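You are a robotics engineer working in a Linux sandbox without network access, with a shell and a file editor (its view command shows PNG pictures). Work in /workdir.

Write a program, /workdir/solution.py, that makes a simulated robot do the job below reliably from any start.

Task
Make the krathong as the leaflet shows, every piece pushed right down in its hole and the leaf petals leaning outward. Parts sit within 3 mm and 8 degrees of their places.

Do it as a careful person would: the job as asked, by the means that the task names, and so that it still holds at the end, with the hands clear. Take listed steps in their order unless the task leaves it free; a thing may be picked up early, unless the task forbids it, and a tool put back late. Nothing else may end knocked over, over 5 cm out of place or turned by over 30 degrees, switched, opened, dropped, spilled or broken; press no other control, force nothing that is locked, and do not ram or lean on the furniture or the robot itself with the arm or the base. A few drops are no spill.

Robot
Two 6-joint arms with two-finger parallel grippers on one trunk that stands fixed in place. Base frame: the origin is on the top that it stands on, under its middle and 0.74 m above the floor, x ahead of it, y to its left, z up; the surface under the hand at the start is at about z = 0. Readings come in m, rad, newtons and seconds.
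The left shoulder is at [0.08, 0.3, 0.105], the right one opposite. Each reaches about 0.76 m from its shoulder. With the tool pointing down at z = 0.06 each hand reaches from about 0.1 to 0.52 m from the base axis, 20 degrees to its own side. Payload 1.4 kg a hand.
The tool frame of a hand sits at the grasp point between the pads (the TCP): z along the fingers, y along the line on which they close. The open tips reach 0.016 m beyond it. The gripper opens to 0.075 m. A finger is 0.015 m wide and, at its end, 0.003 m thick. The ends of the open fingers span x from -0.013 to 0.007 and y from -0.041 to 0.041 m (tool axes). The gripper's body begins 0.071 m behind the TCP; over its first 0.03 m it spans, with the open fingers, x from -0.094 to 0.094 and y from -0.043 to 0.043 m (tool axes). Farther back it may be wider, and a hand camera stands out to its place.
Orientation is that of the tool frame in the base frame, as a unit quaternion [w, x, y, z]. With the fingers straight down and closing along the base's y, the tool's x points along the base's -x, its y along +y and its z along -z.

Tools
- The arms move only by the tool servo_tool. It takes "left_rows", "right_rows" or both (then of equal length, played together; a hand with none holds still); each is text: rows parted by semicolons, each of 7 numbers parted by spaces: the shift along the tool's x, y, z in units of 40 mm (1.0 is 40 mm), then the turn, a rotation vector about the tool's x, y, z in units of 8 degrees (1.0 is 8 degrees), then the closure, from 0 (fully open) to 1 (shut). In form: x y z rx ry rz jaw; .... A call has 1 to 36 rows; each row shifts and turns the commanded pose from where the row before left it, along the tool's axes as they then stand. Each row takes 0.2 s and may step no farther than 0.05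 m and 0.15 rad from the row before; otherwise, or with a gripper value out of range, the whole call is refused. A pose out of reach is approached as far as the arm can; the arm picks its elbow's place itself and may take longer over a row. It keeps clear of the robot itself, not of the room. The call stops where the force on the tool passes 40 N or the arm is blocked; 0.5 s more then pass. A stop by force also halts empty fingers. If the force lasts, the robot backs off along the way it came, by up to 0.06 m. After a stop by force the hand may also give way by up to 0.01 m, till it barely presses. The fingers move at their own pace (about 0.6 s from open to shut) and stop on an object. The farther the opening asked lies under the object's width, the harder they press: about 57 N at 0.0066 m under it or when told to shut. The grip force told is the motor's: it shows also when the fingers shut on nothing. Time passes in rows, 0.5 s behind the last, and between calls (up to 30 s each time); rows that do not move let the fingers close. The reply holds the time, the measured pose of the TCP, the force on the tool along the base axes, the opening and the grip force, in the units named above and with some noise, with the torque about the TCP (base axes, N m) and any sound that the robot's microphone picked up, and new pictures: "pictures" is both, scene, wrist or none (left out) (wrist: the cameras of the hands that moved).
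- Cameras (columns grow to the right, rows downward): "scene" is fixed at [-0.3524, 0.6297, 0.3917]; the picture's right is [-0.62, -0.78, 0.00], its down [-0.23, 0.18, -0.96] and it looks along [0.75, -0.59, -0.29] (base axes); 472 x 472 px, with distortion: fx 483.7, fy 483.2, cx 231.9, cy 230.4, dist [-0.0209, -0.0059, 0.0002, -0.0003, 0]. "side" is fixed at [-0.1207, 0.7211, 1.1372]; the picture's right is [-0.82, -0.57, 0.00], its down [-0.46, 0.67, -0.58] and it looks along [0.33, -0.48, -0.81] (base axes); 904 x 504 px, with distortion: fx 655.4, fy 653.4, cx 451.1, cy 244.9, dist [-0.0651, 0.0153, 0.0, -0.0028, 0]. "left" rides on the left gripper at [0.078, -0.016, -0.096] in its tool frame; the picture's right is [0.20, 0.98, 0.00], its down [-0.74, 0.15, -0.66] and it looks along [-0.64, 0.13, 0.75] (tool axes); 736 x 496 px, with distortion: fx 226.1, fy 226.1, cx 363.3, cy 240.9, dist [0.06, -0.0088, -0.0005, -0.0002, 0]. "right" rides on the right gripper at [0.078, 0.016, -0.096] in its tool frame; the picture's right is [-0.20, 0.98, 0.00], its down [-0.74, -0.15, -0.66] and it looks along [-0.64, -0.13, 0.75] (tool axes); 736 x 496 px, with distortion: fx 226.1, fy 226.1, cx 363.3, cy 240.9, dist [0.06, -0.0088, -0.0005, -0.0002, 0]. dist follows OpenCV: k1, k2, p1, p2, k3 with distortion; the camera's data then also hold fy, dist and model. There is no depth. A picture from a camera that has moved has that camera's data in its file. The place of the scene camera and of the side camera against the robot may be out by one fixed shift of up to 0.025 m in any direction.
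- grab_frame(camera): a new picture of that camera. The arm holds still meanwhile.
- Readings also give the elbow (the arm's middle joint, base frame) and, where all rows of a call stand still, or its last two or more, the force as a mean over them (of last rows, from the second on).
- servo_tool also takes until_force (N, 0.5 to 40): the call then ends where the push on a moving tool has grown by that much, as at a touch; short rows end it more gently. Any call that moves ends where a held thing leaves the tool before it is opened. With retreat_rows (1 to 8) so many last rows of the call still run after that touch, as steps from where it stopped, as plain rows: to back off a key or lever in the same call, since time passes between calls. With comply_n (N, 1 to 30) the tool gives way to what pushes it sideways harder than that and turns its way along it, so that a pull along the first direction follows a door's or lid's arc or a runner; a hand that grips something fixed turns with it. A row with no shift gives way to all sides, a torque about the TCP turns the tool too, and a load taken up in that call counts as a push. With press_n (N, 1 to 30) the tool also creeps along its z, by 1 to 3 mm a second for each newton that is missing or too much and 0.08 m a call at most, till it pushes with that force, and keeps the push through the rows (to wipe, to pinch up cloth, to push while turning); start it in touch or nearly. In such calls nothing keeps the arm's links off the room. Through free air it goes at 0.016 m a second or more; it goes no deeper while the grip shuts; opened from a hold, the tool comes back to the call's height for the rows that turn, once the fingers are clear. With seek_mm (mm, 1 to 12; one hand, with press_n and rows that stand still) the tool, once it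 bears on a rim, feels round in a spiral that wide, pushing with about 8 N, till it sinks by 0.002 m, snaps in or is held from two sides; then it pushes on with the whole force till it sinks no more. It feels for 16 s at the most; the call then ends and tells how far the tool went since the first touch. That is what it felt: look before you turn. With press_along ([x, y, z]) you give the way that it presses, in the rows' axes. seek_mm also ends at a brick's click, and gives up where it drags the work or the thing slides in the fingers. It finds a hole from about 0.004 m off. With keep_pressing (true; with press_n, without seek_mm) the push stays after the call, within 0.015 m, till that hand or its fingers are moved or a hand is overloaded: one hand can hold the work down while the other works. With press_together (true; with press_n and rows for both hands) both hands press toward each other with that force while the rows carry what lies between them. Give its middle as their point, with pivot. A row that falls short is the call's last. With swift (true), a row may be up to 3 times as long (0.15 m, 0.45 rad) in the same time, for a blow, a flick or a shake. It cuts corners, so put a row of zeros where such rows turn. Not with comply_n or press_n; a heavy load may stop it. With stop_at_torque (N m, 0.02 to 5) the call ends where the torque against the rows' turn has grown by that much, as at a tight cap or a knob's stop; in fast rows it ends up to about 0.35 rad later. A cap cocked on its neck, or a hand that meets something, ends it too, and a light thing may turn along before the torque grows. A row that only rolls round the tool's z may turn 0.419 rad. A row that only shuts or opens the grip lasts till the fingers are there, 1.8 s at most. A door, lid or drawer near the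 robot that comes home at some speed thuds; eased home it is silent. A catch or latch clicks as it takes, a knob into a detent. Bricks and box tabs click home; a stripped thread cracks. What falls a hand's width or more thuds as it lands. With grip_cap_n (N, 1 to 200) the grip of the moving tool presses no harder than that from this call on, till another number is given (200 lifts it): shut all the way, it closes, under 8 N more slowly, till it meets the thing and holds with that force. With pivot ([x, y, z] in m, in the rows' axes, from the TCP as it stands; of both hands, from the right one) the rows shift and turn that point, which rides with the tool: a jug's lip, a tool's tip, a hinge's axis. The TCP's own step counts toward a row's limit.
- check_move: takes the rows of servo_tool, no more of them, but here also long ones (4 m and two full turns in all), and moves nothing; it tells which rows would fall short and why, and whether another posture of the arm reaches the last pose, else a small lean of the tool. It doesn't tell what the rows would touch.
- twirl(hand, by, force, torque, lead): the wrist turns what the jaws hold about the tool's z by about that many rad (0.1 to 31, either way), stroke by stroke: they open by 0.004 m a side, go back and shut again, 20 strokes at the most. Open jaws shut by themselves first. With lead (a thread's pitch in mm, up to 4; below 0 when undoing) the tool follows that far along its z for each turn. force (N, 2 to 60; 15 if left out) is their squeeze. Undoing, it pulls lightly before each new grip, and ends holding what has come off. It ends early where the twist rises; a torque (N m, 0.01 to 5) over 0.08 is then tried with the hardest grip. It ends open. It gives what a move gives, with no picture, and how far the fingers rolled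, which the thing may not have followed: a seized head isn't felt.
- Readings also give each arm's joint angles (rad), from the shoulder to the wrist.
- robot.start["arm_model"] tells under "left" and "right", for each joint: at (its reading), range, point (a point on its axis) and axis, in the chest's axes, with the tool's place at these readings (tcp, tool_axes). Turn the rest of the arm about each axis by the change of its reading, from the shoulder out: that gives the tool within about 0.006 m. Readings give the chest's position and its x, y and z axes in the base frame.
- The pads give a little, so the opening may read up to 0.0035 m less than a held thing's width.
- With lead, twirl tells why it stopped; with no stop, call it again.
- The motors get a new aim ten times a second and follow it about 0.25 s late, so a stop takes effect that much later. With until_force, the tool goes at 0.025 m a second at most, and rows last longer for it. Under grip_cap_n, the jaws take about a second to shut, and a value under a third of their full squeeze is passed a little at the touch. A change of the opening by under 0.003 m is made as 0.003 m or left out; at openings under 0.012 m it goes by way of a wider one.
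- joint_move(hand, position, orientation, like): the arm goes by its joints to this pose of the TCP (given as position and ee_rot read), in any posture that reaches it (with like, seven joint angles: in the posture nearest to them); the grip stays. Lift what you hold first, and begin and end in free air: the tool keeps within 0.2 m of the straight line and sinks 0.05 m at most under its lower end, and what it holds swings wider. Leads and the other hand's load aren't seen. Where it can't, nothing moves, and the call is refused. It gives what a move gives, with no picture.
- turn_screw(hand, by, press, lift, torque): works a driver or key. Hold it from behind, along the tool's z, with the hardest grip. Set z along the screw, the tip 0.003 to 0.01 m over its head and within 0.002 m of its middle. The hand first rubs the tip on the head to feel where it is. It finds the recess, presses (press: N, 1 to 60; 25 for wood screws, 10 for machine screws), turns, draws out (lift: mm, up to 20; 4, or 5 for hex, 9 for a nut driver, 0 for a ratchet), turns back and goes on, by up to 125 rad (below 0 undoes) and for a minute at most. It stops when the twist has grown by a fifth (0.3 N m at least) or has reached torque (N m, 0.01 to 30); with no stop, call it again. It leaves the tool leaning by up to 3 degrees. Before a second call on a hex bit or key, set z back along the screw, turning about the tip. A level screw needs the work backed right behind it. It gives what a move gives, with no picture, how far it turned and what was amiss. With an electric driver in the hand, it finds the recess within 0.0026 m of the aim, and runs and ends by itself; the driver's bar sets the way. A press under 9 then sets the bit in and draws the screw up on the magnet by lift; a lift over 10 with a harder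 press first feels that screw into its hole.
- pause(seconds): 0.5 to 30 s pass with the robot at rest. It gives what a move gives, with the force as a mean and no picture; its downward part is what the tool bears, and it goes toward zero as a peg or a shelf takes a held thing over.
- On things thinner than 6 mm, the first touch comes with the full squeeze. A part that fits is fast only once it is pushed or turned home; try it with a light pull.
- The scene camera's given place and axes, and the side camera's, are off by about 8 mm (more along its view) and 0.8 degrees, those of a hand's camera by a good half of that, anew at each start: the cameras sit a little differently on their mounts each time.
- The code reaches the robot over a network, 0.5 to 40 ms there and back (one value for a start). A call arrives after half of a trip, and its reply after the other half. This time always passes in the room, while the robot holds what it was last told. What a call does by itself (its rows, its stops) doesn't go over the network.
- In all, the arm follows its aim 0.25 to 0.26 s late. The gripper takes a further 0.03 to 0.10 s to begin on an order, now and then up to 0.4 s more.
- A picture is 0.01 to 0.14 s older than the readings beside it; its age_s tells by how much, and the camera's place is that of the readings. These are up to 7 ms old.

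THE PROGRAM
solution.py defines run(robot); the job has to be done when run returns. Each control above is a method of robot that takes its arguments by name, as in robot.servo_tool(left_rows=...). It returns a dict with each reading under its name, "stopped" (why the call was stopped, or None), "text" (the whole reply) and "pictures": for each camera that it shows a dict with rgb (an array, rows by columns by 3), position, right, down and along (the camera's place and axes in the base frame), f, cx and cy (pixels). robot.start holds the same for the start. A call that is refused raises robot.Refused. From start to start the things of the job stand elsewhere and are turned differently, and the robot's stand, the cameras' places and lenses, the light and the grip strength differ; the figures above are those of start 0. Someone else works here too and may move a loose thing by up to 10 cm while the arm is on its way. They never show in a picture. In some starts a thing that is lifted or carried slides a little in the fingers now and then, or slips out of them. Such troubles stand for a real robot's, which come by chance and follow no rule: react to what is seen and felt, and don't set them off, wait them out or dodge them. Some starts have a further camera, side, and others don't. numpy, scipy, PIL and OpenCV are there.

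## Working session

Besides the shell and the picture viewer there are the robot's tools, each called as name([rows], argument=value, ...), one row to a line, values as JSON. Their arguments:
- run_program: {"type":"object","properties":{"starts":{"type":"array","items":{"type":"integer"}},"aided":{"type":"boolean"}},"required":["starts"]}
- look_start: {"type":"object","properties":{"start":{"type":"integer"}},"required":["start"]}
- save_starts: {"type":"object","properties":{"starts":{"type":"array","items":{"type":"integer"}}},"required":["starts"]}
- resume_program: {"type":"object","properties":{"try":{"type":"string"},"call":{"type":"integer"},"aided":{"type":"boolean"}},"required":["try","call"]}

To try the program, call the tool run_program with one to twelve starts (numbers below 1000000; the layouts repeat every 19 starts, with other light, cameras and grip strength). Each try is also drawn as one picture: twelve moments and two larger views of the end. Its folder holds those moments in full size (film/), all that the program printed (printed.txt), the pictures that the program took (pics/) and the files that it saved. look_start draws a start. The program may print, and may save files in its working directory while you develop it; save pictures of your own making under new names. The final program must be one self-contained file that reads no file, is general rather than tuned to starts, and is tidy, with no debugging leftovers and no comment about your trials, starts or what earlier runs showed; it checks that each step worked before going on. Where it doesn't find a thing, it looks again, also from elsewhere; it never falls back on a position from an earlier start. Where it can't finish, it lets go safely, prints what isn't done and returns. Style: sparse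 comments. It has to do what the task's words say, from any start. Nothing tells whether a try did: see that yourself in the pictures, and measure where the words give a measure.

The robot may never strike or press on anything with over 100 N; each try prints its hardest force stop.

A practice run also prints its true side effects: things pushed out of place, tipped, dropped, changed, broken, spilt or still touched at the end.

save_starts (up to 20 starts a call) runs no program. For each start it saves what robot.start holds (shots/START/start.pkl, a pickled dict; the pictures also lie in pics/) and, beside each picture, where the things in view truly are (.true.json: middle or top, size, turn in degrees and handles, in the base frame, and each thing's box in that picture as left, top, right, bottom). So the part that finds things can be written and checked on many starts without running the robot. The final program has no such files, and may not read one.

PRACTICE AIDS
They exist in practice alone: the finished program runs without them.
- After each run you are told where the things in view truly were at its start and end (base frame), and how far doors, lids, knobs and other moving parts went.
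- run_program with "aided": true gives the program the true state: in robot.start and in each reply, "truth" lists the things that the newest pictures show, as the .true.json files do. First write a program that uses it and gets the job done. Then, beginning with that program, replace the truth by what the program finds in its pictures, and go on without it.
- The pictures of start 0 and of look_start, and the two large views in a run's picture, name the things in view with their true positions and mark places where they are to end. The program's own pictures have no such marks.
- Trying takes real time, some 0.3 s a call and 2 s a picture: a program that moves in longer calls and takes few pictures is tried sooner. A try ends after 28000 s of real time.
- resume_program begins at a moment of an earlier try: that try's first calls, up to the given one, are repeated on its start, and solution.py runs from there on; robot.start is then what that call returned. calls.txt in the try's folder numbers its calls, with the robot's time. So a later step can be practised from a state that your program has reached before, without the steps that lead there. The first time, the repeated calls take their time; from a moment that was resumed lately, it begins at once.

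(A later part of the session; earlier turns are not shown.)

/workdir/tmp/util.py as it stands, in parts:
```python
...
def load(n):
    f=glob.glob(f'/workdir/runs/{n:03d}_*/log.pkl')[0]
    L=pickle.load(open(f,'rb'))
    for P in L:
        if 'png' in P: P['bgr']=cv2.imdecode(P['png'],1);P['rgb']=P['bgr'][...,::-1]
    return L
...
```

```bash
cd /workdir; cat src/kin.py src/cam.py src/fit.py
```

```text
import itertools
from types import SimpleNamespace

import cv2
import numpy as np
from scipy import ndimage, optimize
from scipy.spatial import ConvexHull, cKDTree
from scipy.spatial.transform import Rotation

HANDS = ('left', 'right')
SIDE = {'left': 1.0, 'right': -1.0}
OTHER = {'left': 'right', 'right': 'left'}
EX, EY, EZ = np.eye(3)


def unit(v):
    v = np.asarray(v, float)
    return v / (np.linalg.norm(v, axis=-1, keepdims=True) + 1e-12)


def rot(v):
    return cv2.Rodrigues(np.asarray(v, float))[0]


def rotvec(R):
    return Rotation.from_matrix(R[:3, :3]).as_rotvec()


def pose(R=np.eye(3), p=(0, 0, 0)):
    T = np.eye(4)
    T[:3, :3] = R
    T[:3, 3] = p
    return T


def inv(T):
    return pose(T[:3, :3].T, -T[:3, :3].T @ T[:3, 3])


def apply(T, P):
    return np.asarray(P) @ T[:3, :3].T + T[:3, 3]


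def twist(x):
    return pose(rot(x[3:6]), x[:3])


def shifted(T, d):
    return pose(T[:3, :3], T[:3, 3] + d)


def frame(z, x):
    z = unit(z)
    x = unit(x - z * np.dot(x, z))
    return np.column_stack([x, np.cross(z, x), z])


def polar(a):
    return np.array([np.cos(a), np.sin(a), 0.0])


def wrap(a):
    return (a + np.pi) % (2 * np.pi) - np.pi


def gap(A, B):
    return np.linalg.norm(A[:3, 3] - B[:3, 3]), np.linalg.norm(rotvec(A[:3, :3].T @ B[:3, :3]))


def blend(A, B, s):
    R = A[:3, :3] @ rot(s * rotvec(A[:3, :3].T @ B[:3, :3]))
    return pose(R, A[:3, 3] + s * (B[:3, 3] - A[:3, 3]))


# ---------------------------------------------------------------- kinematics

Q_LOW = np.array([-2.583, -1.535, 0.035, -1.535, 0.035, -2.059])
Q_HIGH = np.array([3.019, 2.059, 3.054, 1.535, 3.106, 2.059])
UPPER, FORE, FORE_UP, WRIST, HAND, CRANK = 0.264, 0.245, 0.06, 0.074, 0.1664, 0.044
SHOULDER_R, SHOULDER_Z = 0.02, 0.105
TOOL_AT_REST = np.array([[0, 0, 1.0], [0, 1, 0], [-1, 0, 0]])


def foot(hand):
    return np.array([0.06, 0.3 * SIDE[hand], 0.0])


def chain(hand, q):
    """Tool pose, and a point and the axis of each joint."""
    s = SIDE[hand]
    R1 = rot(-s * q[0] * EZ)
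    R2 = R1 @ rot(q[1] * EY)
    R3 = R1 @ rot((q[1] + q[2] - np.pi / 2) * EY)
    R4 = R3 @ rot(q[3] * EY)
    R5 = R4 @ rot(s * (q[4] - np.pi / 2) * EZ)
    R6 = R5 @ rot(-s * q[5] * EX)
    p1 = foot(hand)
    p2 = p1 + R1 @ [SHOULDER_R, 0, SHOULDER_Z]
    p3 = p2 + R2 @ [0, 0, UPPER]
    p4 = p3 + R3 @ [FORE, 0, FORE_UP]
    p5 = p4 + R4[:, 0] * WRIST
    tool = pose(R6 @ TOOL_AT_REST, p5 + R6 @ [HAND, 0, -CRANK])
    y = R1[:, 1]
    return tool, np.array([p1, p2, p3, p4, p5, p5]), np.array([-s * EZ, y, y, y, s * R4[:, 2], -s * R5[:, 0]])


def fk(hand, q):
    return chain(hand, q)[0]


def ik(hand, T):
    """Joint angles for tool poses (..., 4, 4); NaN where out of reach."""
    s = SIDE[hand]
    x, z = T[..., :3, 0], T[..., :3, 2]
    w = T[..., :3, 3] - CRANK * x - HAND * z - foot(hand)
    az = np.arctan2(w[..., 1], w[..., 0])
    c, n = np.cos(az), np.sin(az)
    zf, zs = z[..., 0] * c + z[..., 1] * n, z[..., 1] * c - z[..., 0] * n
    pitch = np.arctan2(-z[..., 2], zf)
    yaw = np.arcsin(np.clip(zs, -1, 1))
    cp, sp = np.cos(pitch), np.sin(pitch)
    r = np.hypot(w[..., 0], w[..., 1]) - SHOULDER_R - WRIST * cp
    h = w[..., 2] - SHOULDER_Z + WRIST * sp
    fore, d = np.hypot(FORE, FORE_UP), np.hypot(r, h)
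    with np.errstate(invalid='ignore'):
        q2 = np.arctan2(r, h) - np.arccos((UPPER ** 2 + d ** 2 - fore ** 2) / (2 * UPPER * d))
        bend = np.arccos((d ** 2 - UPPER ** 2 - fore ** 2) / (2 * UPPER * fore))
    q3 = bend + np.arctan2(FORE_UP, FORE)
    q4 = wrap(pitch - (q2 + q3 - np.pi / 2))
    up = np.stack([sp * c, sp * n, cp], -1)
    q6 = -s * np.arctan2((x * np.cross(up, z)).sum(-1), -(x * up).sum(-1))
    return np.stack([-s * az, q2, q3, q4, np.pi / 2 + s * yaw, q6], -1)


def slack(q):
    """How far the nearest joint is from its limit; the wrist is kept off its singular ends."""
    m = np.minimum(q - Q_LOW, Q_HIGH - q)
    m[..., 4] -= 0.2
    m[..., 2] = np.minimum(m[..., 2], q[..., 2] - 0.45)
    return np.nan_to_num(m, nan=-1.0).min(-1)


# ---------------------------------------------------------------- cameras

class Lens:
    def __init__(self, pic):
        self.f = np.array([pic['f'], pic.get('fy', pic['f'])], float)
        self.c = np.array([pic['cx'], pic['cy']], float)
        self.dist = np.array(pic.get('dist', np.zeros(5)), float)
        self.K = np.array([[self.f[0], 0, self.c[0]], [0, self.f[1], self.c[1]], [0, 0, 1]])
        self.size = pic['rgb'].shape[1::-1]

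    def project(self, P):
        z = np.maximum(P[..., 2], 1e-3)
        x, y = P[..., 0] / z, P[..., 1] / z
        k1, k2, p1, p2, k3 = self.dist
        r2 = np.minimum(x * x + y * y, 4.5)
        k = 1 + r2 * (k1 + r2 * (k2 + r2 * k3))
        u = x * k + 2 * p1 * x * y + p2 * (r2 + 2 * x * x)
        v = y * k + 2 * p2 * x * y + p1 * (r2 + 2 * y * y)
        return np.stack([u, v], -1) * self.f + self.c

    def rays(self, uv):
        uv = np.asarray(uv, float)
        stop = (cv2.TERM_CRITERIA_COUNT, 20, 0)
        xy = cv2.undistortPointsIter(uv.reshape(-1, 1, 2), self.K, self.dist, None, None, stop).reshape(uv.shape)
        return unit(np.concatenate([xy, np.ones_like(xy[..., :1])], -1))

    def inside(self, uv, margin=2):
        return np.all((uv >= margin) & (uv <= np.array(self.size) - 1 - margin), -1)


def sample(image, uv):
    flat = np.clip(uv, -99, 4000).astype(np.float32).reshape(-1, 2)
    n = len(flat)
    grid = np.zeros((-(-n // 1000) * 1000, 2), np.float32)
    grid[:n] = flat
    out = cv2.remap(image, grid.reshape(-1, 1000, 2), None, cv2.INTER_LINEAR)
    return out.reshape((-1,) + image.shape[2:])[:n].reshape(uv.shape[:-1] + image.shape[2:])


# ---------------------------------------------------------------- shapes and fitting them to pictures

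class Solid:
    """A convex body."""

    def __init__(self, points, colour=None):
        points = np.asarray(points, float)
        hull = ConvexHull(points)
        self.colour, self.points = colour, points[hull.vertices]
        eq = hull.equations
        self.planes = eq[np.unique(np.round(eq, 5), axis=0, return_index=True)[1]]
        self.centre = (points.min(0) + points.max(0)) / 2
        self.radius = np.linalg.norm(points - self.centre, axis=1).max()
        self.edges = [(*points[np.delete(hull.simplices[i], k)], eq[i, :3], eq[j, :3])
                      for i, near in enumerate(hull.neighbors) for k, j in enumerate(near)
                      if i < j and eq[i, :3] @ eq[j, :3] < 0.9995]

    def distance(self, P):
        return (P @ self.planes[:, :3].T + self.planes[:, 3]).max(-1)

    def crossed(self, eye, P, grow=0.0):
        """Whether the solid lies on the way from the eye to each point."""
        hit = np.zeros(len(P), bool)
        d = P - eye
        t = np.clip(d @ (self.centre - eye) / (d * d).sum(1), 0, 1)
        near = np.linalg.norm(eye + t[:, None] * d - self.centre, axis=1) < self.radius + grow
        if near.any():
            a = self.planes[:, :3] @ eye + self.planes[:, 3] - grow
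            b = d[near] @ self.planes[:, :3].T
            t = -a / np.where(np.abs(b) < 1e-12, 1e-12, b)
            hit[near] = np.where(b < 0, t, 0).max(1).clip(0) < np.where(b >= 0, t, 1).min(1).clip(None, 1)
        return hit


def box(low, high, colour=None):
    return Solid(list(itertools.product(*zip(low, high))), colour)


def lathe(profile, colour=None, n=16, at=(0, 0, 0)):
    return Solid([r * polar(2 * np.pi * k / n) + z * EZ + at for r, z in profile for k in range(n)], colour)


def along(a, b, step):
    n = max(1, int(round(np.linalg.norm(b - a) / step)))
    return a + (b - a) * ((np.arange(n) + 0.5) / n)[:, None]


class Shape:
    """Coloured solids, and marks: polygons on their faces, counter-clockwise about the face's normal."""

    def __init__(self, solids, marks=(), step=0.0025):
        self.solids, self.marks = solids, marks
        rows, colours, owner = [], [], []
        for solid in solids:
            for a, b, n1, n2 in solid.edges if solid.colour else ():
                for p in along(a, b, step):
                    rows.append([p, unit(b - a), n1, n2, n1 + n2])
                    colours.append(solid.colour)
                    owner.append(-1)
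        for k, (corners, normal, colour) in enumerate(marks):
            for a, b in zip(corners, np.roll(corners, -1, 0)):
                for p in along(a, b, step):
                    rows.append([p, unit(b - a), normal, -normal, np.cross(b - a, normal)])
                    colours.append(colour)
                    owner.append(k)
        self.rows, self.colours, self.owner = np.array(rows).reshape(-1, 5, 3), np.array(colours), np.array(owner)

    def crossed(self, eye, P, grow=0.0):
        hit = np.zeros(len(P), bool)
        for solid in self.solids:
            hit |= solid.crossed(eye, P, grow)
        return hit

    def outline(self, eye, skip=()):
        """Points of the contour seen from the eye, its outward directions, their colours and marks."""
        P, tangent, n1, n2, out = self.rows.transpose(1, 0, 2)
        ray = unit(eye - P)
        f1, f2 = (ray * n1).sum(1), (ray * n2).sum(1)
        k = np.flatnonzero(np.where(self.owner < 0, f1 * f2 < 0, (f1 > 0.3) & ~np.isin(self.owner, skip)))
        side = unit(np.cross(tangent[k], ray[k]))
        side *= np.sign((side * out[k]).sum(1))[:, None]
        is_mark = self.owner[k] >= 0
        free = ~self.crossed(eye, P[k] + np.where(is_mark[:, None], 0.002 * ray[k], 0.0003 * side))
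        for solid in self.solids:
            same = self.colours[k] == solid.colour
            if same.any():
                free[same] &= ~solid.crossed(eye, (P[k] + 0.0008 * side - 0.1 * ray[k])[same])
        k = k[free]
        return P[k], tangent[k], side[free], self.colours[k], self.owner[k]


class Node:
    """A pose under estimation, with what is known of it beforehand. Without a spread it is fixed."""

    def __init__(self, T, spread=None, parent=None, axes=np.eye(3)):
        self.T, self.prior, self.parent, self.info = T, T, parent, None
        if spread is not None:
            sigma = np.concatenate([np.broadcast_to(s, 3) for s in spread])
            A = np.kron(np.eye(2), axes.T @ T[:3, :3])
            self.info = A.T @ np.diag(sigma ** -2.0) @ A

    def line(self):
        return [self] + (self.parent.line() if self.parent else [])

    def world(self):
        return self.parent.world() @ self.T if self.parent else self.T

    def offset(self):
        D = inv(self.prior) @ self.T
        return np.concatenate([D[:3, 3], rotvec(D)])


# Mixes of red, green and blue that are higher inside a thing of this colour than around it,
# and the least step across its edge as a part of the brightness.
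CUES = {'dark': ((-0.5, -0.5, 0), 0.10), 'light': ((0.5, 0.6, -0.4), 0.08), 'green': ((-1, 1.2, -0.2), 0.06),
        'white': ((-0.3, 0, 1), 0.08), 'orange': ((0.35, 0, -1), 0.08), 'purple': ((0.2, -1, 0.6), 0.08),
        'yellow': ((0.35, 0.35, -1), 0.08), 'red': ((0.75, -1, 0.2), 0.05), 'tan': ((0.3, -0.4, -0.5), 0.06)}


class View:
    def __init__(self, rgb, lens, node, mount, blockers=()):
        self.rgb, self.lens, self.node, self.mount, self.blockers = rgb, lens, node, mount, list(blockers)

    def camera(self):
        return self.node.world() @ self.mount

    def eye(self):
        return self.camera()[:3, 3]

    def pixel(self, P):
        return self.lens.project(apply(inv(self.camera()), P))

    def ray(self, uv):
        return self.lens.rays(uv) @ self.camera()[:3, :3].T

    def sees(self, P, others=(), grow=0.001):
        C = self.camera()
        local = apply(inv(C), P)
        seen = (local[:, 2] > 0.02) & self.lens.inside(self.lens.project(local))
        for shape, node in itertools.chain(self.blockers, others):
            if seen.any():
                back = inv(node.world())
                seen[seen] = ~shape.crossed(apply(back, C[:3, 3]), apply(back, P[seen]), grow)
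        return seen


def find_edges(rgb, uv, normal, colours, reach):
    """The shift along each normal to the likeliest edge, and a weight for it."""
    s = np.arange(-reach - 2.5, reach + 2.75, 0.5)
    line = uv[:, None] + s[:, None] * normal[:, None]
    side = 0.6 * normal[:, None, ::-1] * [1, -1]
    profile = (sample(rgb, line + side) + sample(rgb, line - side)) / 2
    mix = np.array([CUES[c][0] for c in colours])
    least = np.array([CUES[c][1] for c in colours])
    level = ndimage.maximum_filter1d(profile[..., :2].mean(-1), 9, axis=1) + 12
    fall = -7 * ndimage.gaussian_filter1d(np.einsum('nsc,nc->ns', profile, mix), 1.3, axis=1, order=1)
    strength = fall / level / least[:, None]
    peak = (fall >= np.roll(fall, 1, 1)) & (fall >= np.roll(fall, -1, 1)) & (np.abs(s) <= reach + 0.5)
    k = np.argmax(np.where(peak, np.sqrt(strength.clip(0)) * np.exp(-0.5 * (s / reach) ** 2), 0), 1).clip(1, len(s) - 2)
    i = np.arange(len(uv))
    a, b, c = fall[i, k - 1], fall[i, k], fall[i, k + 1]
    shift = s[k] + 0.25 * (a - c) / np.minimum(a - 2 * b + c, -1e-6)
    return shift.clip(-reach - 1, reach + 1), np.where(peak[i, k], (strength[i, k] - 0.8).clip(0, 1), 0)


class Target:
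    """A shape at a node, to be fitted; marks in skip are covered."""

    def __init__(self, shape, node, others=(), skip=(), trust=1.0):
        self.shape, self.node, self.others, self.skip, self.trust = shape, node, others, skip, trust
        self.found = []

    def match(self, view, reach):
        T = self.node.world()
        P, tangent, side, colours, marks = self.shape.outline(apply(inv(T), view.eye()), self.skip)
        k = view.sees(apply(T, P), self.others)
        if not k.any():
            return None
        P, tangent, side, colours, marks = P[k], tangent[k], side[k], colours[k], marks[k]
        uv = view.pixel(apply(T, P))
        normal = unit(view.pixel(apply(T, P + 1e-4 * tangent)) - uv)[:, ::-1] * [1, -1]
        normal *= np.sign(((view.pixel(apply(T, P + 1e-4 * side)) - uv) * normal).sum(1))[:, None]
        shift, weight = find_edges(view.rgb, uv, normal, colours, reach)
        return SimpleNamespace(view=view, P=P, normal=normal, goal=(uv * normal).sum(1) + shift, weight=weight,
                               miss=shift, colours=colours, marks=marks)

    def agreement(self, colour=None, view=None, within=1.2):
        """The part of the contour that lies on an edge, and how many of its points were in sight."""
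        hits = [(m.weight * (np.abs(m.miss) < within))[slice(None) if colour is None else m.colours == colour]
                for m in self.found if view in (None, m.view)]
        hits = np.concatenate(hits + [[]])
        return hits.sum() / max(len(hits), 1), len(hits)


def fit(views, targets, reaches=(8, 5, 3, 2, 2)):
    """Moves the free nodes till the targets' contours lie on the pictures' edges."""
    nodes = list({id(n): n for thing in list(views) + list(targets) for n in thing.node.line() if n.info is not None}.values())
    slot = {id(n): slice(6 * k, 6 * k + 6) for k, n in enumerate(nodes)}
    for reach in reaches:
        for target in targets:
            target.found = [m for m in (target.match(view, reach) for view in views) if m]
        for scale in (0.8, 0.45, 0.3):
            H, g = np.zeros((6 * len(nodes),) * 2), np.zeros(6 * len(nodes))
            for target in targets:
                for m in target.found:
                    W = apply(target.node.world(), m.P)
                    at = (m.view.pixel(W + 1e-5 * np.eye(4, 3)[:, None]) * m.normal).sum(-1)
                    slope, m.miss = (at[:3] - at[3]).T / 1e-5, m.goal - at[3]
                    J = np.zeros((len(W), len(g)))
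                    for sign, line in ((1, target.node.line()), (-1, m.view.node.line())):
                        for n in line:
                            if id(n) in slot:
                                T = n.world()
                                local = slope @ T[:3, :3]
                                J[:, slot[id(n)]] += sign * np.hstack([local, np.cross(apply(inv(T), W), local)])
                    w = target.trust * m.weight / (1 + (m.miss / (scale * reach)) ** 2) ** 2 / (0.3 * reach) ** 2
                    H += J.T @ (J * w[:, None])
                    g += J.T @ (w * m.miss)
            for n in nodes:
                H[slot[id(n)], slot[id(n)]] += n.info
                g[slot[id(n)]] -= n.info @ n.offset()
            step = np.linalg.solve(H, g)
            for n in nodes:
                n.T = n.T @ twist(step[slot[id(n)]])
    cover = np.linalg.inv(H)
    for n in nodes:
        n.cover = cover[slot[id(n)], slot[id(n)]]
```

```bash
cd /workdir; cat src/exp_base.py src/exp3.py src/exp4.py tmp/util.py tmp/t_base.py tmp/t_cal2.py tmp/v5.py tmp/petfit.py
```

```text
import pickle
def read_pose(r, h):
    q = r[h + '_ee_rot']
    return pose(Rotation.from_quat([q[1], q[2], q[3], q[0]]).as_matrix(), r[h + '_position'])
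def cam_pose(P):
    R = np.column_stack([P['right'], P['down'], P['along']])
    return pose(Rotation.from_matrix(R).as_matrix(), P['position'])
class X:
    def __init__(s, robot):
        s.robot = robot; s.r = robot.start
        s.cmd = {h: read_pose(s.r, h) for h in HANDS}
        s.jaw = {h: 0.0 for h in HANDS}
        s.mount = {h: inv(read_pose(s.r, h)) @ cam_pose(s.r['pictures'][h]) for h in HANDS} if 'pictures' in s.r and 'left' in s.r['pictures'] else None
        s.log = []
    def T(s, h): return read_pose(s.r, h)
    def q(s, h): return np.delete(s.r[h + '_joint angles'], 2)
    def play(s, h, poses, **kw):
        for i in range(0, len(poses), 36):
            rows = []
            for P in poses[i:i + 36]:
                D = inv(s.cmd[h]) @ P
                rows.append(' '.join('%.5f' % v for v in [*D[:3, 3] / .04, *rotvec(D) / np.radians(8), s.jaw[h]]))
                s.cmd[h] = P
            s.r = s.robot.servo_tool(**{h + '_rows': '; '.join(rows)}, **kw)
            if s.r['stopped']:
                print('STOPPED', s.r['stopped']); break
        return s.r
    def line(s, h, T, step=.03, hold=0, **kw):
        d, a = gap(s.cmd[h], T); n = max(1, int(np.ceil(max(d / step, a / .12))))
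        A = s.cmd[h]
        return s.play(h, [blend(A, T, (k + 1) / n) for k in range(n)] + [T] * hold, **kw)
    def joint(s, h, T, hold=1):
        a, b = ik(h, s.cmd[h]), ik(h, T)
        assert slack(b) > -0.1, b
        for n in range(1, 200):
            P = [fk(h, a + (b - a) * k / n) for k in range(n + 1)]
            if all(gap(u, v)[0] < .04 and gap(u, v)[1] < .13 for u, v in zip(P, P[1:])): break
        return s.play(h, P[1:] + [T] * hold)
    def grip(s, h, jaw, **kw):
        s.jaw[h] = jaw
        return s.play(h, [s.cmd[h]], **kw)
    def pic(s, c, tag=''):
        g = s.robot.grab_frame(camera=c); P = dict(g['pictures'][c])
        rgb = P.pop('rgb')
        P['png'] = cv2.imencode('.png', rgb[..., ::-1])[1]
        P.update(cam=c, tag=tag, truth=g.get('truth'), r={k: v for k, v in s.r.items() if k not in ('pictures', 'truth')}, cmd=dict(s.cmd))
        s.log.append(P); return P
    def save(s): pickle.dump(s.log, open('log.pkl', 'wb'))
def look_pose(h, mount, c, t, pix=(0, -.25), roll=0.):
    """Tool pose that puts the camera at c with t at the normalised image point pix."""
    d = unit(np.asarray(t) - c); k = unit([pix[0], pix[1], 1])
    fwd = unit((np.asarray(t) - foot(h)) * [1, 1, 0])
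    R = frame(d, rot(roll * d) @ (fwd + EZ * 1.0)) @ frame(k, EY).T
    return pose(R, c) @ inv(mount)
BODY = np.array([[0,y,.016] for y in (-.04,.04)] + [[x,y,z] for x in(-.09,0.) for y in(-.07,.07) for z in(-.06,-.11)] + [[.094,y,z] for y in(-.035,.035) for z in(-.08,-.12)])
CAL = {'left': ([-0.71,0.65,0.32,2.74,-3.89,0.65],[-1.11,1.6,0.12,0.16,0.15,0.04],[11.66,6.78,-1.88,0.56,-0.79,0.26]),
       'right': ([-0.11,0.22,0.44,1.49,-1.92,-0.97],[-1.72,1.6,-10.89,0.12,0.36,0.16],[8.16,-5.94,0.28,-0.77,-0.68,-0.04])}
def tw(v): return twist(np.r_[np.array(v[:3]) * 1e-3, np.radians(v[3:])])
def FT(h): return pose(p=foot(h)) @ tw(CAL[h][2]) @ pose(p=-foot(h))
def to_cmd(h, T): return fk(h, ik(h, inv(FT(h)) @ T) - np.radians(CAL[h][0]))
def to_true(h, T): return FT(h) @ fk(h, ik(h, T) + np.radians(CAL[h][0]))
DOWN = np.diag([-1., 1, -1])
BODY2 = np.array([[0,y,.016] for y in (-.04,.04)] + [[x,y,z] for x in(-.09,0.) for y in(-.07,.07) for z in(-.05,-.11)] + [[x,y,z] for x in (.07,.1) for y in(-.035,.035) for z in(-.08,-.12)])
def run(robot):
    x = X(robot); np.set_printoptions(precision=2, suppress=True, linewidth=150)
    M = {h: x.mount[h] @ tw(CAL[h][1]) for h in HANDS}
    park = {h: fk(h, [-.3, .1, 1.3, 1.2, 1.57, 0]) for h in HANDS}
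    for h in HANDS: x.joint(h, park[h])
    for j in (0, .25, .5, .75, .9, 1):
        for h in HANDS:
            x.grip(h, j); x.play(h, [x.cmd[h]]); x.pic(h, 'self'); print(j, x.r[h + '_grip_width'], x.r[h + '_gripper_force'])
    for h in HANDS: x.grip(h, 0)
    rng = np.random.default_rng(2)
    def views(h, t, n, dmin, dmax, zmin, tag, elmin=.3):
        t = np.array(t); got = []
        for _ in range(40000):
            if len(got) == n: break
            az = rng.uniform(-np.pi, np.pi); el = rng.uniform(elmin, 1.5); d = rng.uniform(dmin, dmax)
            u = np.cos(el) * polar(az) + np.sin(el) * EZ
            if any(u @ g > .9 for g in got): continue
            T = look_pose(h, M[h], t + d * u, t, (rng.uniform(-.4, .4), rng.uniform(-.75, -.3)), rng.uniform(-1.8, 1.8))
            if not slack(ik(h, T)) > .1: continue
            B = apply(T, BODY2)
            if B[:, 2].min() < zmin or B[:, 0].max() > .54: continue
            hi = shifted(T, [0, 0, .025])
            if not slack(ik(h, hi)) > .08: continue
            q = ik(h, to_cmd(h, hi)); a = ik(h, x.cmd[h])
            B = np.array([apply(fk(h, a + (q - a) * k / 10), BODY2) for k in range(11)]).reshape(-1, 3)
            if B[:, 2].min() < zmin + .01: continue
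            x.joint(h, to_cmd(h, hi), 0); x.line(h, to_cmd(h, T), hold=2); x.pic(h, tag); x.line(h, to_cmd(h, hi)); got.append(u)
        print(tag, len(got))
    views('left', [.339, .382, .06], 8, .11, .16, .112, 'stand')
    views('left', [.216, .162, .016], 7, .12, .16, .055, 'lie107')
    views('left', [.21, .261, .016], 5, .12, .16, .055, 'lie78')
    x.joint('left', park['left'])
    views('right', [.202, -.343, .025], 3, .12, .16, .07, 'mar')
    x.joint('right', park['right'])
    views('right', [.335, -.129, .025], 3, .12, .16, .065, 'ama')
    x.joint('right', park['right'])
    views('right', [.44, -.30, .06], 4, .16, .24, .145, 'sticks', .2)
    x.joint('right', park['right'])
    t = np.array([.33, .08, .25])
    best = max((look_pose('right', M['right'], np.array([.30, -.13, .22]), t, (0, -.45), r) for r in np.arange(-3, 3, .1)), key=lambda T: slack(ik('right', T)) - 3 * max(0, apply(T, BODY2)[:, 1].max() + .03))
    print(ik('right', best), apply(best, BODY2).max(0), apply(best, BODY2).min(0))
    q = ik('left', pose(rot(-.6 * EZ) @ rot(-.6 * EY) @ DOWN, [.36, .1, .18]))
    x.joint('left', fk('left', q)); x.joint('right', to_cmd('right', best))
    for r in (-1.9, -1.2, -.5, .3, 1.1, 1.9):
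        q[5] = r; x.joint('left', fk('left', q), 2); x.pic('right', 'gripper')
    x.save()
CAL = {'left': ([-0.71,0.65,0.32,2.74,-3.89,0.65],[-1.11,1.6,0.12,0.16,0.15,0.04],[11.66,6.78,-1.88,0.56,-0.79,0.26]),
       'right': ([-0.11,0.22,0.44,1.49,-1.92,-0.97],[-1.72,1.6,-10.89,0.12,0.36,0.16],[8.16,-5.94,0.28,-0.77,-0.68,-0.04])}
def tw(v): return twist(np.r_[np.array(v[:3]) * 1e-3, np.radians(v[3:])])
def FT(h): return pose(p=foot(h)) @ tw(CAL[h][2]) @ pose(p=-foot(h))
def to_cmd(h, T): return fk(h, ik(h, inv(FT(h)) @ T) - np.radians(CAL[h][0]))
def to_true(h, T): return FT(h) @ fk(h, ik(h, T) + np.radians(CAL[h][0]))
DOWN = np.diag([-1., 1, -1])
BODY2 = np.array([[0,y,.016] for y in (-.04,.04)] + [[x,y,z] for x in(-.09,0.) for y in(-.07,.07) for z in(-.05,-.11)] + [[x,y,z] for x in (.07,.1) for y in(-.035,.035) for z in(-.08,-.12)])
def run(robot):
    x = X(robot); np.set_printoptions(precision=2, suppress=True, linewidth=150)
    M = {h: x.mount[h] @ tw(CAL[h][1]) for h in HANDS}
    park = {h: fk(h, [-.3, .1, 1.3, 1.2, 1.57, 0]) for h in HANDS}
    for h in HANDS: x.joint(h, park[h])
    rng = np.random.default_rng(2)
    def views(h, t, n, dmin, dmax, zmin, tag, elmin=.3):
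        t = np.array(t); got = []
        for _ in range(40000):
            if len(got) == n: break
            az = rng.uniform(-np.pi, np.pi); el = rng.uniform(elmin, 1.5); d = rng.uniform(dmin, dmax)
            u = np.cos(el) * polar(az) + np.sin(el) * EZ
            if any(u @ g > .9 for g in got): continue
            T = look_pose(h, M[h], t + d * u, t, (rng.uniform(-.4, .4), rng.uniform(-.75, -.3)), rng.uniform(-1.8, 1.8))
            if not slack(ik(h, T)) > .1: continue
            B = apply(T, BODY2)
            if B[:, 2].min() < zmin or B[:, 0].max() > .54: continue
            hi = shifted(T, [0, 0, .025])
            if not slack(ik(h, hi)) > .08: continue
            q = ik(h, to_cmd(h, hi)); a = ik(h, x.cmd[h])
            B = np.array([apply(fk(h, a + (q - a) * k / 10), BODY2) for k in range(11)]).reshape(-1, 3)
            if B[:, 2].min() < zmin + .01: continue
            x.joint(h, to_cmd(h, hi), 0); x.line(h, to_cmd(h, T), hold=2); x.pic(h, tag); x.line(h, to_cmd(h, hi)); got.append(u)
        print(tag, len(got))
    views('left', [.339, .382, .06], 8, .11, .16, .112, 'stand')
    views('left', [.216, .162, .016], 7, .12, .16, .055, 'lie107')
    views('left', [.21, .261, .016], 5, .12, .16, .055, 'lie78')
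    x.joint('left', park['left'])
    views('right', [.202, -.343, .025], 3, .12, .16, .07, 'mar')
    x.joint('right', park['right'])
    views('right', [.335, -.129, .025], 3, .12, .16, .065, 'ama')
    x.joint('right', park['right'])
    views('right', [.44, -.30, .06], 4, .16, .24, .145, 'sticks', .2)
    x.joint('right', park['right'])
    x.save()
import pickle,cv2,numpy as np,sys,glob
sys.path.insert(0,'/workdir/tmp')
from mont import mont
np.set_printoptions(precision=4,suppress=True,linewidth=160)
def load(n):
    f=glob.glob(f'/workdir/runs/{n:03d}_*/log.pkl')[0]
    L=pickle.load(open(f,'rb'))
    for P in L:
        if 'png' in P: P['bgr']=cv2.imdecode(P['png'],1);P['rgb']=P['bgr'][...,::-1]
    return L
def up(i): return cv2.rotate(i,cv2.ROTATE_180)
def overlay(view,targets,t,half=.055,n=440,gamma=.7):
    C=view.camera();d=np.asarray(t)-C[:3,3];R=frame(d,np.cross(d,EZ+[1e-3,0,0]));g=np.linspace(-half,half,n);X_,Y_=np.meshgrid(g,g)
    W=np.asarray(t)+X_[...,None]*R[:,0]+Y_[...,None]*R[:,1]
    im=cv2.remap(np.ascontiguousarray(view.rgb[...,::-1]).astype(np.float32),view.pixel(W).astype(np.float32),None,cv2.INTER_CUBIC)
    im=(255*(im.clip(0,255)/255.)**gamma).astype(np.uint8);ff=np.linalg.norm(d)*(n-1)/2/half
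    for tg in targets:
        m=tg.match(view,2)
        if m is None: continue
        p=(apply(tg.node.world(),m.P)-C[:3,3])@R;uv=p[:,:2]/p[:,2:]*ff+(n-1)/2
        for u,w,e in zip(uv,m.weight,m.miss):
            if np.abs(u).max()<3000: cv2.circle(im,(int(round(u[0]*16)),int(round(u[1]*16))),20,(255,255,0) if w>.3 and abs(e)<1 else (0,0,255),-1,cv2.LINE_AA,4)
    return im
exec(open('src/kin.py').read());exec(open('src/cam.py').read());exec(open('src/exp_base.py').read());exec(open('tmp/util.py').read())
def pattern(Rs=.080,Ra=.053,Rm=.049,Ri=.026):
    P=[np.zeros(3)]+[Ri*polar(k*2*np.pi/3) for k in range(3)]+[Ra*polar(k*2*np.pi/3) for k in range(3)]+[Rm*polar((k+.5)*2*np.pi/3) for k in range(3)]+[Rs*polar(k*2*np.pi/9) for k in range(9)]
    return np.array(P)
AREA=np.array([120]+[16]*3+[28]*3+[40]*3+[100]*9)
def blobs(P,lens,C,half=.16,res=.0005):
    g=np.arange(-half,half,res);X_,Y_=np.meshgrid(g,g)
    W=np.stack([X_,Y_,0*X_],-1)
    im=sample(P['rgb'].astype(np.float32),lens.project(apply(inv(C),W)))
    v=im[...,:2].mean(-1)
    k=cv2.getStructuringElement(cv2.MORPH_ELLIPSE,(35,35))
    bg=cv2.morphologyEx(cv2.GaussianBlur(v,(0,0),2),cv2.MORPH_CLOSE,k)
    m=(v<.68*bg).astype(np.uint8)
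    n,lab,st,ce=cv2.connectedComponentsWithStats(m)
    out=[]
    for i in range(1,n):
        a=st[i,4]*res*res*1e6
        if not 4<a<260: continue
        x,y,w,h=st[i,:4];sl=np.s_[max(y-8,0):y+h+8,max(x-8,0):x+w+8]
        b=(lab[sl]==i).astype(np.uint8);ring=(cv2.dilate(b,np.ones((11,11)))-cv2.dilate(b,np.ones((5,5))))>0
        c=np.median(im[sl][ring],0)
        if not(.88<c[1]/c[0]<1.1 and .55<c[2]/c[1]<.93) or np.percentile(v[sl][ring],5)<.65*c[:2].mean(): continue
        out.append([*(ce[i]*res-half),a])
    return np.array(out).reshape(-1,3)
def pnp(lens,pts,uv,C):
    def f(x): return (lens.project(apply(inv(C@twist(x)),pts))-uv).ravel()
    r=optimize.least_squares(f,np.zeros(6),loss='soft_l1',f_scale=.5,x_scale=[.01]*3+[.05]*3)
    return C@twist(r.x),r.fun.reshape(-1,2)
def register(P,B0,pat):
    lens=Lens(P);C=inv(B0)@cam_pose(P)
    b=blobs(P,lens,C);z=b[:,0]+1j*b[:,1];pz=pat[:,0]+1j*pat[:,1];best=(0,)
    for i in np.where(b[:,2]>50)[0]:
        for s in np.arange(.8,1.4,.03):
            for a in np.radians(np.arange(-20,20,2)):
                d=np.abs((z[i]+s*np.exp(1j*a)*pz)[:,None]-z)
                d=d+(np.abs(np.log(b[:,2]/s/s/AREA[:,None]))>.9)
                sc=np.exp(-(d.min(1)/.005)**2).sum()
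                if sc>best[0]: best=(sc,d)
    d=best[1];ok=d.min(1)<.008;j=d.argmin(1)
    for it in range(3):
        uv=lens.project(apply(inv(C),np.c_[b[j[ok],:2],np.zeros(ok.sum())]))
        C,res=pnp(lens,pat[ok],uv,C);idx=np.where(ok)[0]
        if it==2: break
        b=blobs(P,lens,C,.11,.0004);d=np.linalg.norm(pat[:,None,:2]-b[:,:2],axis=-1)+(np.abs(np.log(b[:,2]/AREA[:,None]))>.7);ok=d.min(1)<.003;j=d.argmin(1)
    return C,idx,uv,res
if __name__=='__main__':
    n=int(sys.argv[1]);L=load(n);out=[]
    t=[t for t in L[0]['truth'] if 'base' in t['name']][0]
    B0=pose(rot(np.radians(t['yaw']+90)*EZ),np.array(t['centre'])+[0,0,.02])
    for i,P in enumerate(L):
        if P['tag']!='base': continue
        try: C,idx,uv,res=register(P,B0,pattern())
        except Exception as e: print(i,'fail',e);continue
        D=inv(cam_pose(P))@B0@C
        if i%4==0: print(i,P['cam'],len(idx),'%.2f'%res.std(),(D[:3,3]*1e3).round(1),np.degrees(rotvec(D)).round(2))
        if len(idx)>=9 and res.std()<.6: out.append(dict(i=i,h=P['cam'],C=C,idx=idx,uv=uv,T=read_pose(P['r'],P['cam']),q=np.delete(P['r'][P['cam']+'_joint angles'],2),cam=cam_pose(P),lens=Lens(P).__dict__,cmd=P['cmd'][P['cam']]))
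    print(len(out));pickle.dump((B0,out),open(f'tmp/reg{n}.pkl','wb'))
__name__='x'
exec(open('tmp/t_base.py').read())
n=int(sys.argv[1]);B0,obs=pickle.load(open(f'tmp/reg{n}.pkl','rb'))
lens=Lens.__new__(Lens);lens.__dict__=obs[0]['lens']
def torque(h,q):
    T,p,a=chain(h,q)
    coms=[(p[1]+p[2])/2,(p[2]+p[3])/2,(p[3]+p[4])/2,p[4]+T[:3,2]*.02,apply(T,[-.04,0,-.095])]
    ms=[1.3,1.0,.45,.4,.7];first=[1,2,3,4,5]
    return np.array([sum(np.dot(a[j],np.cross(c-p[j],[0,0,-9.81*m])) for c,m,f in zip(coms,ms,first) if f>=j) for j in range(6)])
prev={}
for o in obs:
    o['q']=ik(o['h'],o['T']);o['tau']=torque(o['h'],o['q']);o['M']=inv(o['T'])@o['cam'];o['dq']=ik(o['h'],o['cmd'])-o['q']
    o['dir']=np.sign(o['q']-prev.get(o['h'],o['q']));prev[o['h']]=o['q']
def fit(terms,verbose=True,free=None):
    names='off mount flex play foot gain fric sin cos dir len noise sin2 cos2 tilt'.split()
    prior=dict(off=[.05]*6,mount=[.01]*3+[.02]*3,flex=[.02]*6,play=[.02]*6,foot=[.01]*3+[.03]*3,gain=[.03]*6,fric=[.01]*6,sin=[.03]*6,cos=[.03]*6,dir=[.01]*6,len=[.003]*6,sin2=[.03]*6,cos2=[.03]*6,tilt=[.02]*6)
    sig=np.r_[[.002,.002,.0005,.02],[.005]*4,np.concatenate([prior[t] for t in terms]*2)]
    n0=len(sig)
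    if free is not None: sig=np.r_[sig,np.tile(free,len(obs))]
    def unpack(x):
        d={};k=8
        for h in HANDS:
            d[h]={t:np.zeros(6) for t in names}
            for t in terms: d[h][t]=x[k:k+6];k+=6
        return d
    def cam(o,e,extra=0):
        q=o['q'];q=q+extra+e['off']+e['flex']*o['tau']+e['play']*np.tanh(o['tau']/.05)+e['gain']*(q-[.8,.2,1.5,1.1,1.57,0])+e['fric']*np.tanh(o['dq']/.002)+e['sin']*np.sin(q)+e['cos']*np.cos(q)+e['dir']*o['dir']+e['sin2']*np.sin(2*q)+e['cos2']*np.cos(2*q)
        F=pose(p=foot(o['h']));T,p,a=chain(o['h'],q)
        l=e['len'];T=shifted(T,unit(p[2]-p[1])*l[0]+unit(p[3]-p[2])*l[1]+unit(p[4]-p[3])*l[2]+a[1]*l[3]+a[4]*l[4]+unit((p[1]-p[0])*[1,1,0])*l[5])
        return F@twist(e['foot'])@inv(F)@T@o['M']@twist(e['mount'])
    def f(x):
        d=unpack(x);B=B0@twist(np.r_[x[:3],0,0,x[3]]);pat=pattern(*(np.array([.080,.053,.049,.026])+x[4:8]))
        return np.concatenate([(lens.project(apply(inv(cam(o,d[o['h']],0 if free is None else x[n0+6*k:n0+6*k+6]))@B,pat[o['idx']]))-o['uv']).ravel() for k,o in enumerate(obs)]+[x/sig*.2])
    r=optimize.least_squares(f,sig*0,x_scale=sig,max_nfev=8);x=r.x;d=unpack(x)
    print(terms,'rms px %.3f'%r.fun[:-len(x)].std(),'base',x[:4],'pat',np.array([.080,.053,.049,.026])+x[4:8])
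    if verbose:
        for h in HANDS:
            for t in terms: print('  ',h,t,np.degrees(d[h][t]).round(2) if t not in('mount','foot','len') else np.r_[d[h][t][:3]*1e3,np.degrees(d[h][t][3:]) if t!='len' else d[h][t][3:]*1e3].round(2))
    return x[n0:].reshape(-1,6)
if len(sys.argv)==2:
    b=['off','mount','foot']
    fit(b,1)
    for t in (['len'],['dir'],['gain'],['sin','cos'],['flex'],['play'],['sin2','cos2']): fit(b+t,0)
    e=np.degrees(fit(b,1,[.005]*6))
    import PIL.Image
    im=np.full((4*220,6*300,3),255,np.uint8)
    for r,h in enumerate(HANDS):
        k=[i for i,o in enumerate(obs) if o['h']==h]
        for j in range(6):
            for rr,key in enumerate(('q','tau')):
                v=np.array([obs[i][key][j] for i in k]);u=(v-v.min())/(np.ptp(v)+1e-9)
                cv2.putText(im,f'{h} j{j+1} {key} {v.min():.2f}..{v.max():.2f}',(j*300+5,(r*2+rr)*220+15),0,.5,(0,0,0))
                cv2.rectangle(im,(j*300,(r*2+rr)*220),(j*300+300,(r*2+rr)*220+220),(0,0,0))
                for a,i in zip(u,k): cv2.circle(im,(int(j*300+20+260*a),int((r*2+rr)*220+110-e[i,j]*100)),3,(255,0,0) if obs[i]['dir'][j]>0 else (0,0,255),-1)
    cv2.imwrite('tmp/m.png',im)
exec(open('src/kin.py').read());exec(open('src/cam.py').read());exec(open('src/exp_base.py').read());exec(open('tmp/util.py').read());exec(open('src/exp4.py').read())
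def true_cam(P):
    h=P['cam'];T=read_pose(P['r'],h);return to_true(h,T)@inv(T)@cam_pose(P)@tw(CAL[h][1])
def virt(P,C,t,half=.055,n=440,upv=EZ):
    d=np.asarray(t)-C[:3,3];R=frame(d,np.cross(d,upv));g=np.linspace(-half,half,n);X_,Y_=np.meshgrid(g,g)
    W=np.asarray(t)+X_[...,None]*R[:,0]+Y_[...,None]*R[:,1]
    uv=Lens(P).project(apply(inv(C),W)).astype(np.float32)
    im=cv2.remap(P['bgr'],uv,None,cv2.INTER_CUBIC)
    return (255*(im/255.)**.7).astype(np.uint8),(pose(R,C[:3,3]),np.linalg.norm(d)*(n-1)/2/half,(n-1)/2)
TG=dict(stand=[.339,.382,.06],lie107=[.216,.162,.016],lie78=[.21,.261,.016],mar=[.202,-.343,.025],ama=[.335,-.129,.025],sticks=[.44,-.30,.06])
if __name__=='__main__':
    L=load(5)
    mont([virt(P,true_cam(P),TG[P['tag']])[0] for P in L[:16]],'tmp/m.jpg',4)
    mont([virt(P,true_cam(P),TG[P['tag']],dict(mar=.035,ama=.035,sticks=.13).get(P['tag'],.055))[0] for P in L[17:]],'tmp/m2.jpg',4)
__name__='x'
exec(open('tmp/v5.py').read());exec(open('src/fit.py').read())
L=load(5)
# tab half width, half thick, length; bottom half width, y in, y out; shoulder half width, z, yin, yout; apex hw, z, yin, yout; bud y z r
p0=np.array([9.4,1.8,16, 22.4,-2,2, 23.4,27,1.5,5.5, 1.2,62.5,15,17.5, 18,66,3.7])
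def petal(p):
    p=p*1e-3;tw_,tt,tl,bw,b0,b1,sw,sz,s0,s1,aw,az,a0,a1,by,bz,br=p
    blade=[[s*w,y,z] for s in(-1,1) for w,y,z in((bw,b0,0),(bw,b1,0),(sw,s0,sz),(sw,s1,sz),(aw,a0,az),(aw,a1,az))]
    return Shape([box((-tw_,-tt,-tl),(tw_,tt,.001),'green'),Solid(blade,'green'),lathe([(.55*br,-br*.9),(br,-.2*br),(br*.8,.45*br),(.1*br,1.15*br)],'white',8,(0,by,bz))])
Rl=frame(unit([-.07,1,0])*np.sin(np.radians(107))+EZ*np.cos(np.radians(107)),[1,.07,0]);Rl=Rl if Rl[2,1]>0 else Rl@rot(np.pi*EZ)
R2=frame(unit([0,-1,0])*np.sin(np.radians(78))+EZ*np.cos(np.radians(78)),[1,0,0]);R2=R2 if R2[2,1]<0 else R2@rot(np.pi*EZ)
T0=dict(stand=pose(rot(np.radians(-87)*EZ),[.332,.381,.028]),lie107=pose(Rl,[.219,.137,.017]),lie78=pose(R2,[.21,.288,.016]))
G={}
for tag in T0:
    vs=[View(P['rgb'].astype(np.float32),Lens(P),Node(true_cam(P),(.002,.005)),np.eye(4)) for P in L if P['tag']==tag]
    G[tag]=(vs,Node(T0[tag],(.01,.2)))
bar=(Shape([box((-.1,-.011,-.018),(.1,.011,-.0005))]),Node(T0['stand']))
p=p0.copy()
def run_all(p,reaches):
    sh=petal(p);out={}
    for tag,(vs,n) in G.items():
        t=Target(sh,n,[bar] if tag=='stand' else []);fit(vs,[t],reaches);out[tag]=t
    return out
ts=run_all(p,(16,12,8,5,3,2))
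def cost(p):
    sh=petal(p);c=0
    for tag,(vs,n) in G.items():
        t=Target(sh,n,[bar] if tag=='stand' else [])
        ms=[t.match(v,3) for v in vs];e=np.concatenate([m.miss for m in ms if m]);w=np.concatenate([m.weight for m in ms if m])
        c+=(w*e*e/(1+e*e)).sum()/w.sum()*len(vs)
    return c
for it in range(7):
    for k in range(len(p)):
        d=np.eye(len(p))[k]*.4;a,b,c=cost(p-d),cost(p),cost(p+d)
        p+=d*np.clip(.5*(a-c)/max(a-2*b+c,1e-3),-1,1)
    ts=run_all(p,(3,2));print(round(cost(p),3),p.round(1))
for tag,t in ts.items(): print(tag,t.agreement(),t.node.T[:3,3],np.degrees(np.arccos(t.node.T[2,2])))
mont([overlay(v,[ts[tag]],TG[tag]) for tag in G for v in G[tag][0][:7:2]],'tmp/m.jpg',4)
out=[]
for tag,i in(('lie107',2),('lie107',6),('lie78',3),('stand',1)):
    v=G[tag][0][i];X_,Z_=np.meshgrid(np.arange(-.03,.03,.000125),np.arange(.075,-.02,-.000125));Y_=np.maximum(Z_,0)*.25+(.002 if tag=='lie107' else -.003)
    im=(255*(sample(v.rgb,v.pixel(apply(G[tag][1].T,np.stack([X_,Y_,Z_],-1))))/255)**.7)[...,::-1].astype(np.uint8).copy()
    for x in range(-20,30,10):
        for z in range(-10,80,10): cv2.drawMarker(im,((x+30)*8,(75-z)*8),(255,255,255),0,5)
    out.append(im)
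mont(out,'tmp/m2.jpg',4)
```

View /workdir/start0/pics/000_side.png

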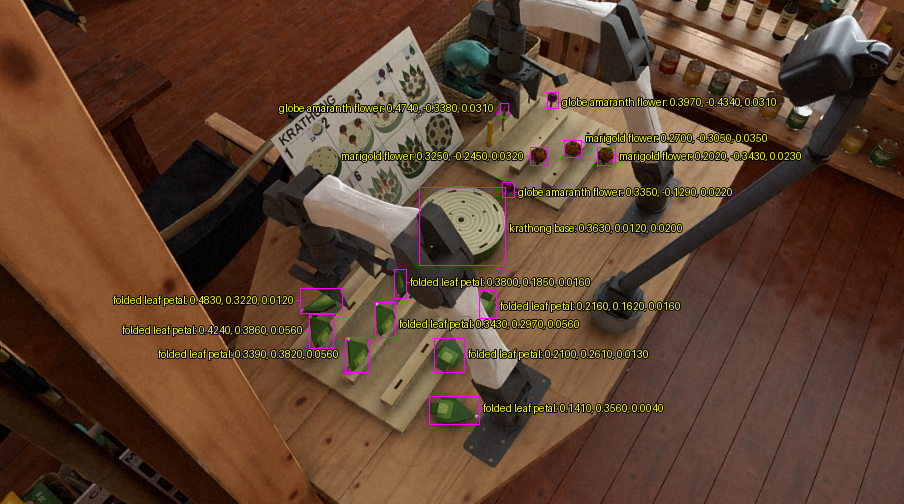

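```bash
cd /workdir; cat tmp/lay.py tmp/mont.py; ls runs runs/005* shots/3 shots/3/pics pics | head -60; python3 -c "
import json
d=json.load(open('shots/3/pics/'+[f for f in __import__('os').listdir('shots/3/pics') if 'true' in f][0]))
print(json.dumps(d)[:1500])"
```

```text
exec(open('src/kin.py').read());exec(open('src/cam.py').read());exec(open('src/exp_base.py').read());exec(open('tmp/util.py').read())
import json
out=[]
for s in range(19):
    d=pickle.load(open(f'shots/{s}/start.pkl','rb'));P=d['pictures']['side']
    res=.0024;Y_,X_=np.meshgrid(np.arange(.7,-.75,-res),np.arange(.72,-.1,-res))
    im=np.ascontiguousarray(sample(P['rgb'],Lens(P).project(apply(inv(cam_pose(P)),np.stack([X_,Y_,0*X_+.01],-1))))[...,::-1])
    px=lambda x,y:(int((.7-y)/res),int((.72-x)/res))
    for x in(0,.2,.4,.6):
        for y in(-.6,-.3,0,.3,.6): cv2.drawMarker(im,px(x,y),(255,255,0),0,6)
    seen={tuple(t['centre']):t for f in glob.glob(f'shots/{s}/pics/*.true.json') for t in json.load(open(f))['things']}
    for c,t in seen.items(): cv2.circle(im,px(*c[:2]),3,(0,0,255) if t['tilt']>10 else (255,255,255),-1)
    cv2.putText(im,str(s),(5,25),0,.9,(0,255,255),2);out.append(im)
mont(out[:18],'tmp/m.jpg',3)
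import sys,cv2,numpy as np
def mont(files,out,cols=2,w=None):
    ims=[cv2.imread(f) if isinstance(f,str) else f for f in files]
    if w: ims=[cv2.resize(i,(w,int(i.shape[0]*w/i.shape[1])),interpolation=cv2.INTER_AREA if w<i.shape[1] else cv2.INTER_CUBIC) for i in ims]
    H=max(i.shape[0] for i in ims);W=max(i.shape[1] for i in ims)
    rows=(len(ims)+cols-1)//cols
    M=np.zeros((rows*H,cols*W,3),np.uint8)
    for k,i in enumerate(ims):
        M[k//cols*H:k//cols*H+i.shape[0],k%cols*W:k%cols*W+i.shape[1]]=i
    cv2.imwrite(out,M)
if __name__=='__main__':
    mont(sys.argv[4:],sys.argv[1],int(sys.argv[2]),int(sys.argv[3]) or None)
pics:

runs:
002_start0
003_start0
004_start0
005_start0

runs/005_start0:
calls.txt
film
film.png
log.pkl
pics
printed.txt
solution.py

shots/3:
pics
start.pkl

shots/3/pics:
000_left.json
000_left.png
000_left.true.json
000_right.json
000_right.png
000_right.true.json
000_scene.json
000_scene.png
000_scene.true.json
000_side.json
000_side.png
000_side.true.json
{"time_s": 0.0, "things": [{"name": "krathong base", "centre": [0.232, -0.065, 0.02], "size": [0.183, 0.186, 0.04], "yaw": 66.0, "tilt": 0, "foot_top_z": [0.0, 0.04], "box": [423, 238, 486, 290]}, {"name": "marigold flower", "centre": [0.341, -0.334, 0.023], "size": [0.037, 0.037, 0.045], "yaw": 54.0, "tilt": 60, "foot_top_z": [-0.011, 0.056], "box": [557, 281, 572, 295]}, {"name": "marigold flower", "centre": [0.177, -0.365, 0.028], "size": [0.037, 0.037, 0.045], "yaw": -94.0, "tilt": 90, "foot_top_z": [0.006, 0.049], "box": [520, 314, 539, 330]}, {"name": "marigold flower", "centre": [0.15, -0.437, 0.023], "size": [0.037, 0.037, 0.045], "yaw": 73.0, "tilt": 0, "foot_top_z": [0.0, 0.045], "box": [534, 335, 552, 353]}, {"name": "globe amaranth flower", "centre": [0.339, -0.233, 0.031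], "size": [0.025, 0.025, 0.043], "yaw": 174.0, "tilt": 0, "foot_top_z": [0.009, 0.052], "box": [528, 264, 538, 278]}, {"name": "globe amaranth flower", "centre": [0.345, -0.485, 0.031], "size": [0.025, 0.025, 0.043], "yaw": 32.0, "tilt": 0, "foot_top_z": [0.009, 0.052], "box": [608, 307, 619, 323]}, {"name": "globe amaranth flower", "centre": [0.242, -0.293, 0.031], "size": [0.025, 0.025, 0.043], "yaw": 170.0, "tilt": 0, "foot_top_z": [0.009, 0.052], "box": [519, 289, 529, 301]}, {"name": "folded leaf petal", "centre": [0.131, 0.362, 0.004], "size": [0.047, 0.025, 0.087], "yaw": 26.0, "tilt": 78, "foot_top_z": [-0.018, 0.026], "box": [338, 219, 344, 226]}, {"name": "folded leaf petal", "centre": 
```

```bash
cd /workdir; python3 tmp/v5.py; ls tmp/*.jpg tmp/*.png
```

```text
tmp/m.jpg
tmp/m.png
tmp/m1.jpg
tmp/m2.jpg
tmp/m2.png
```

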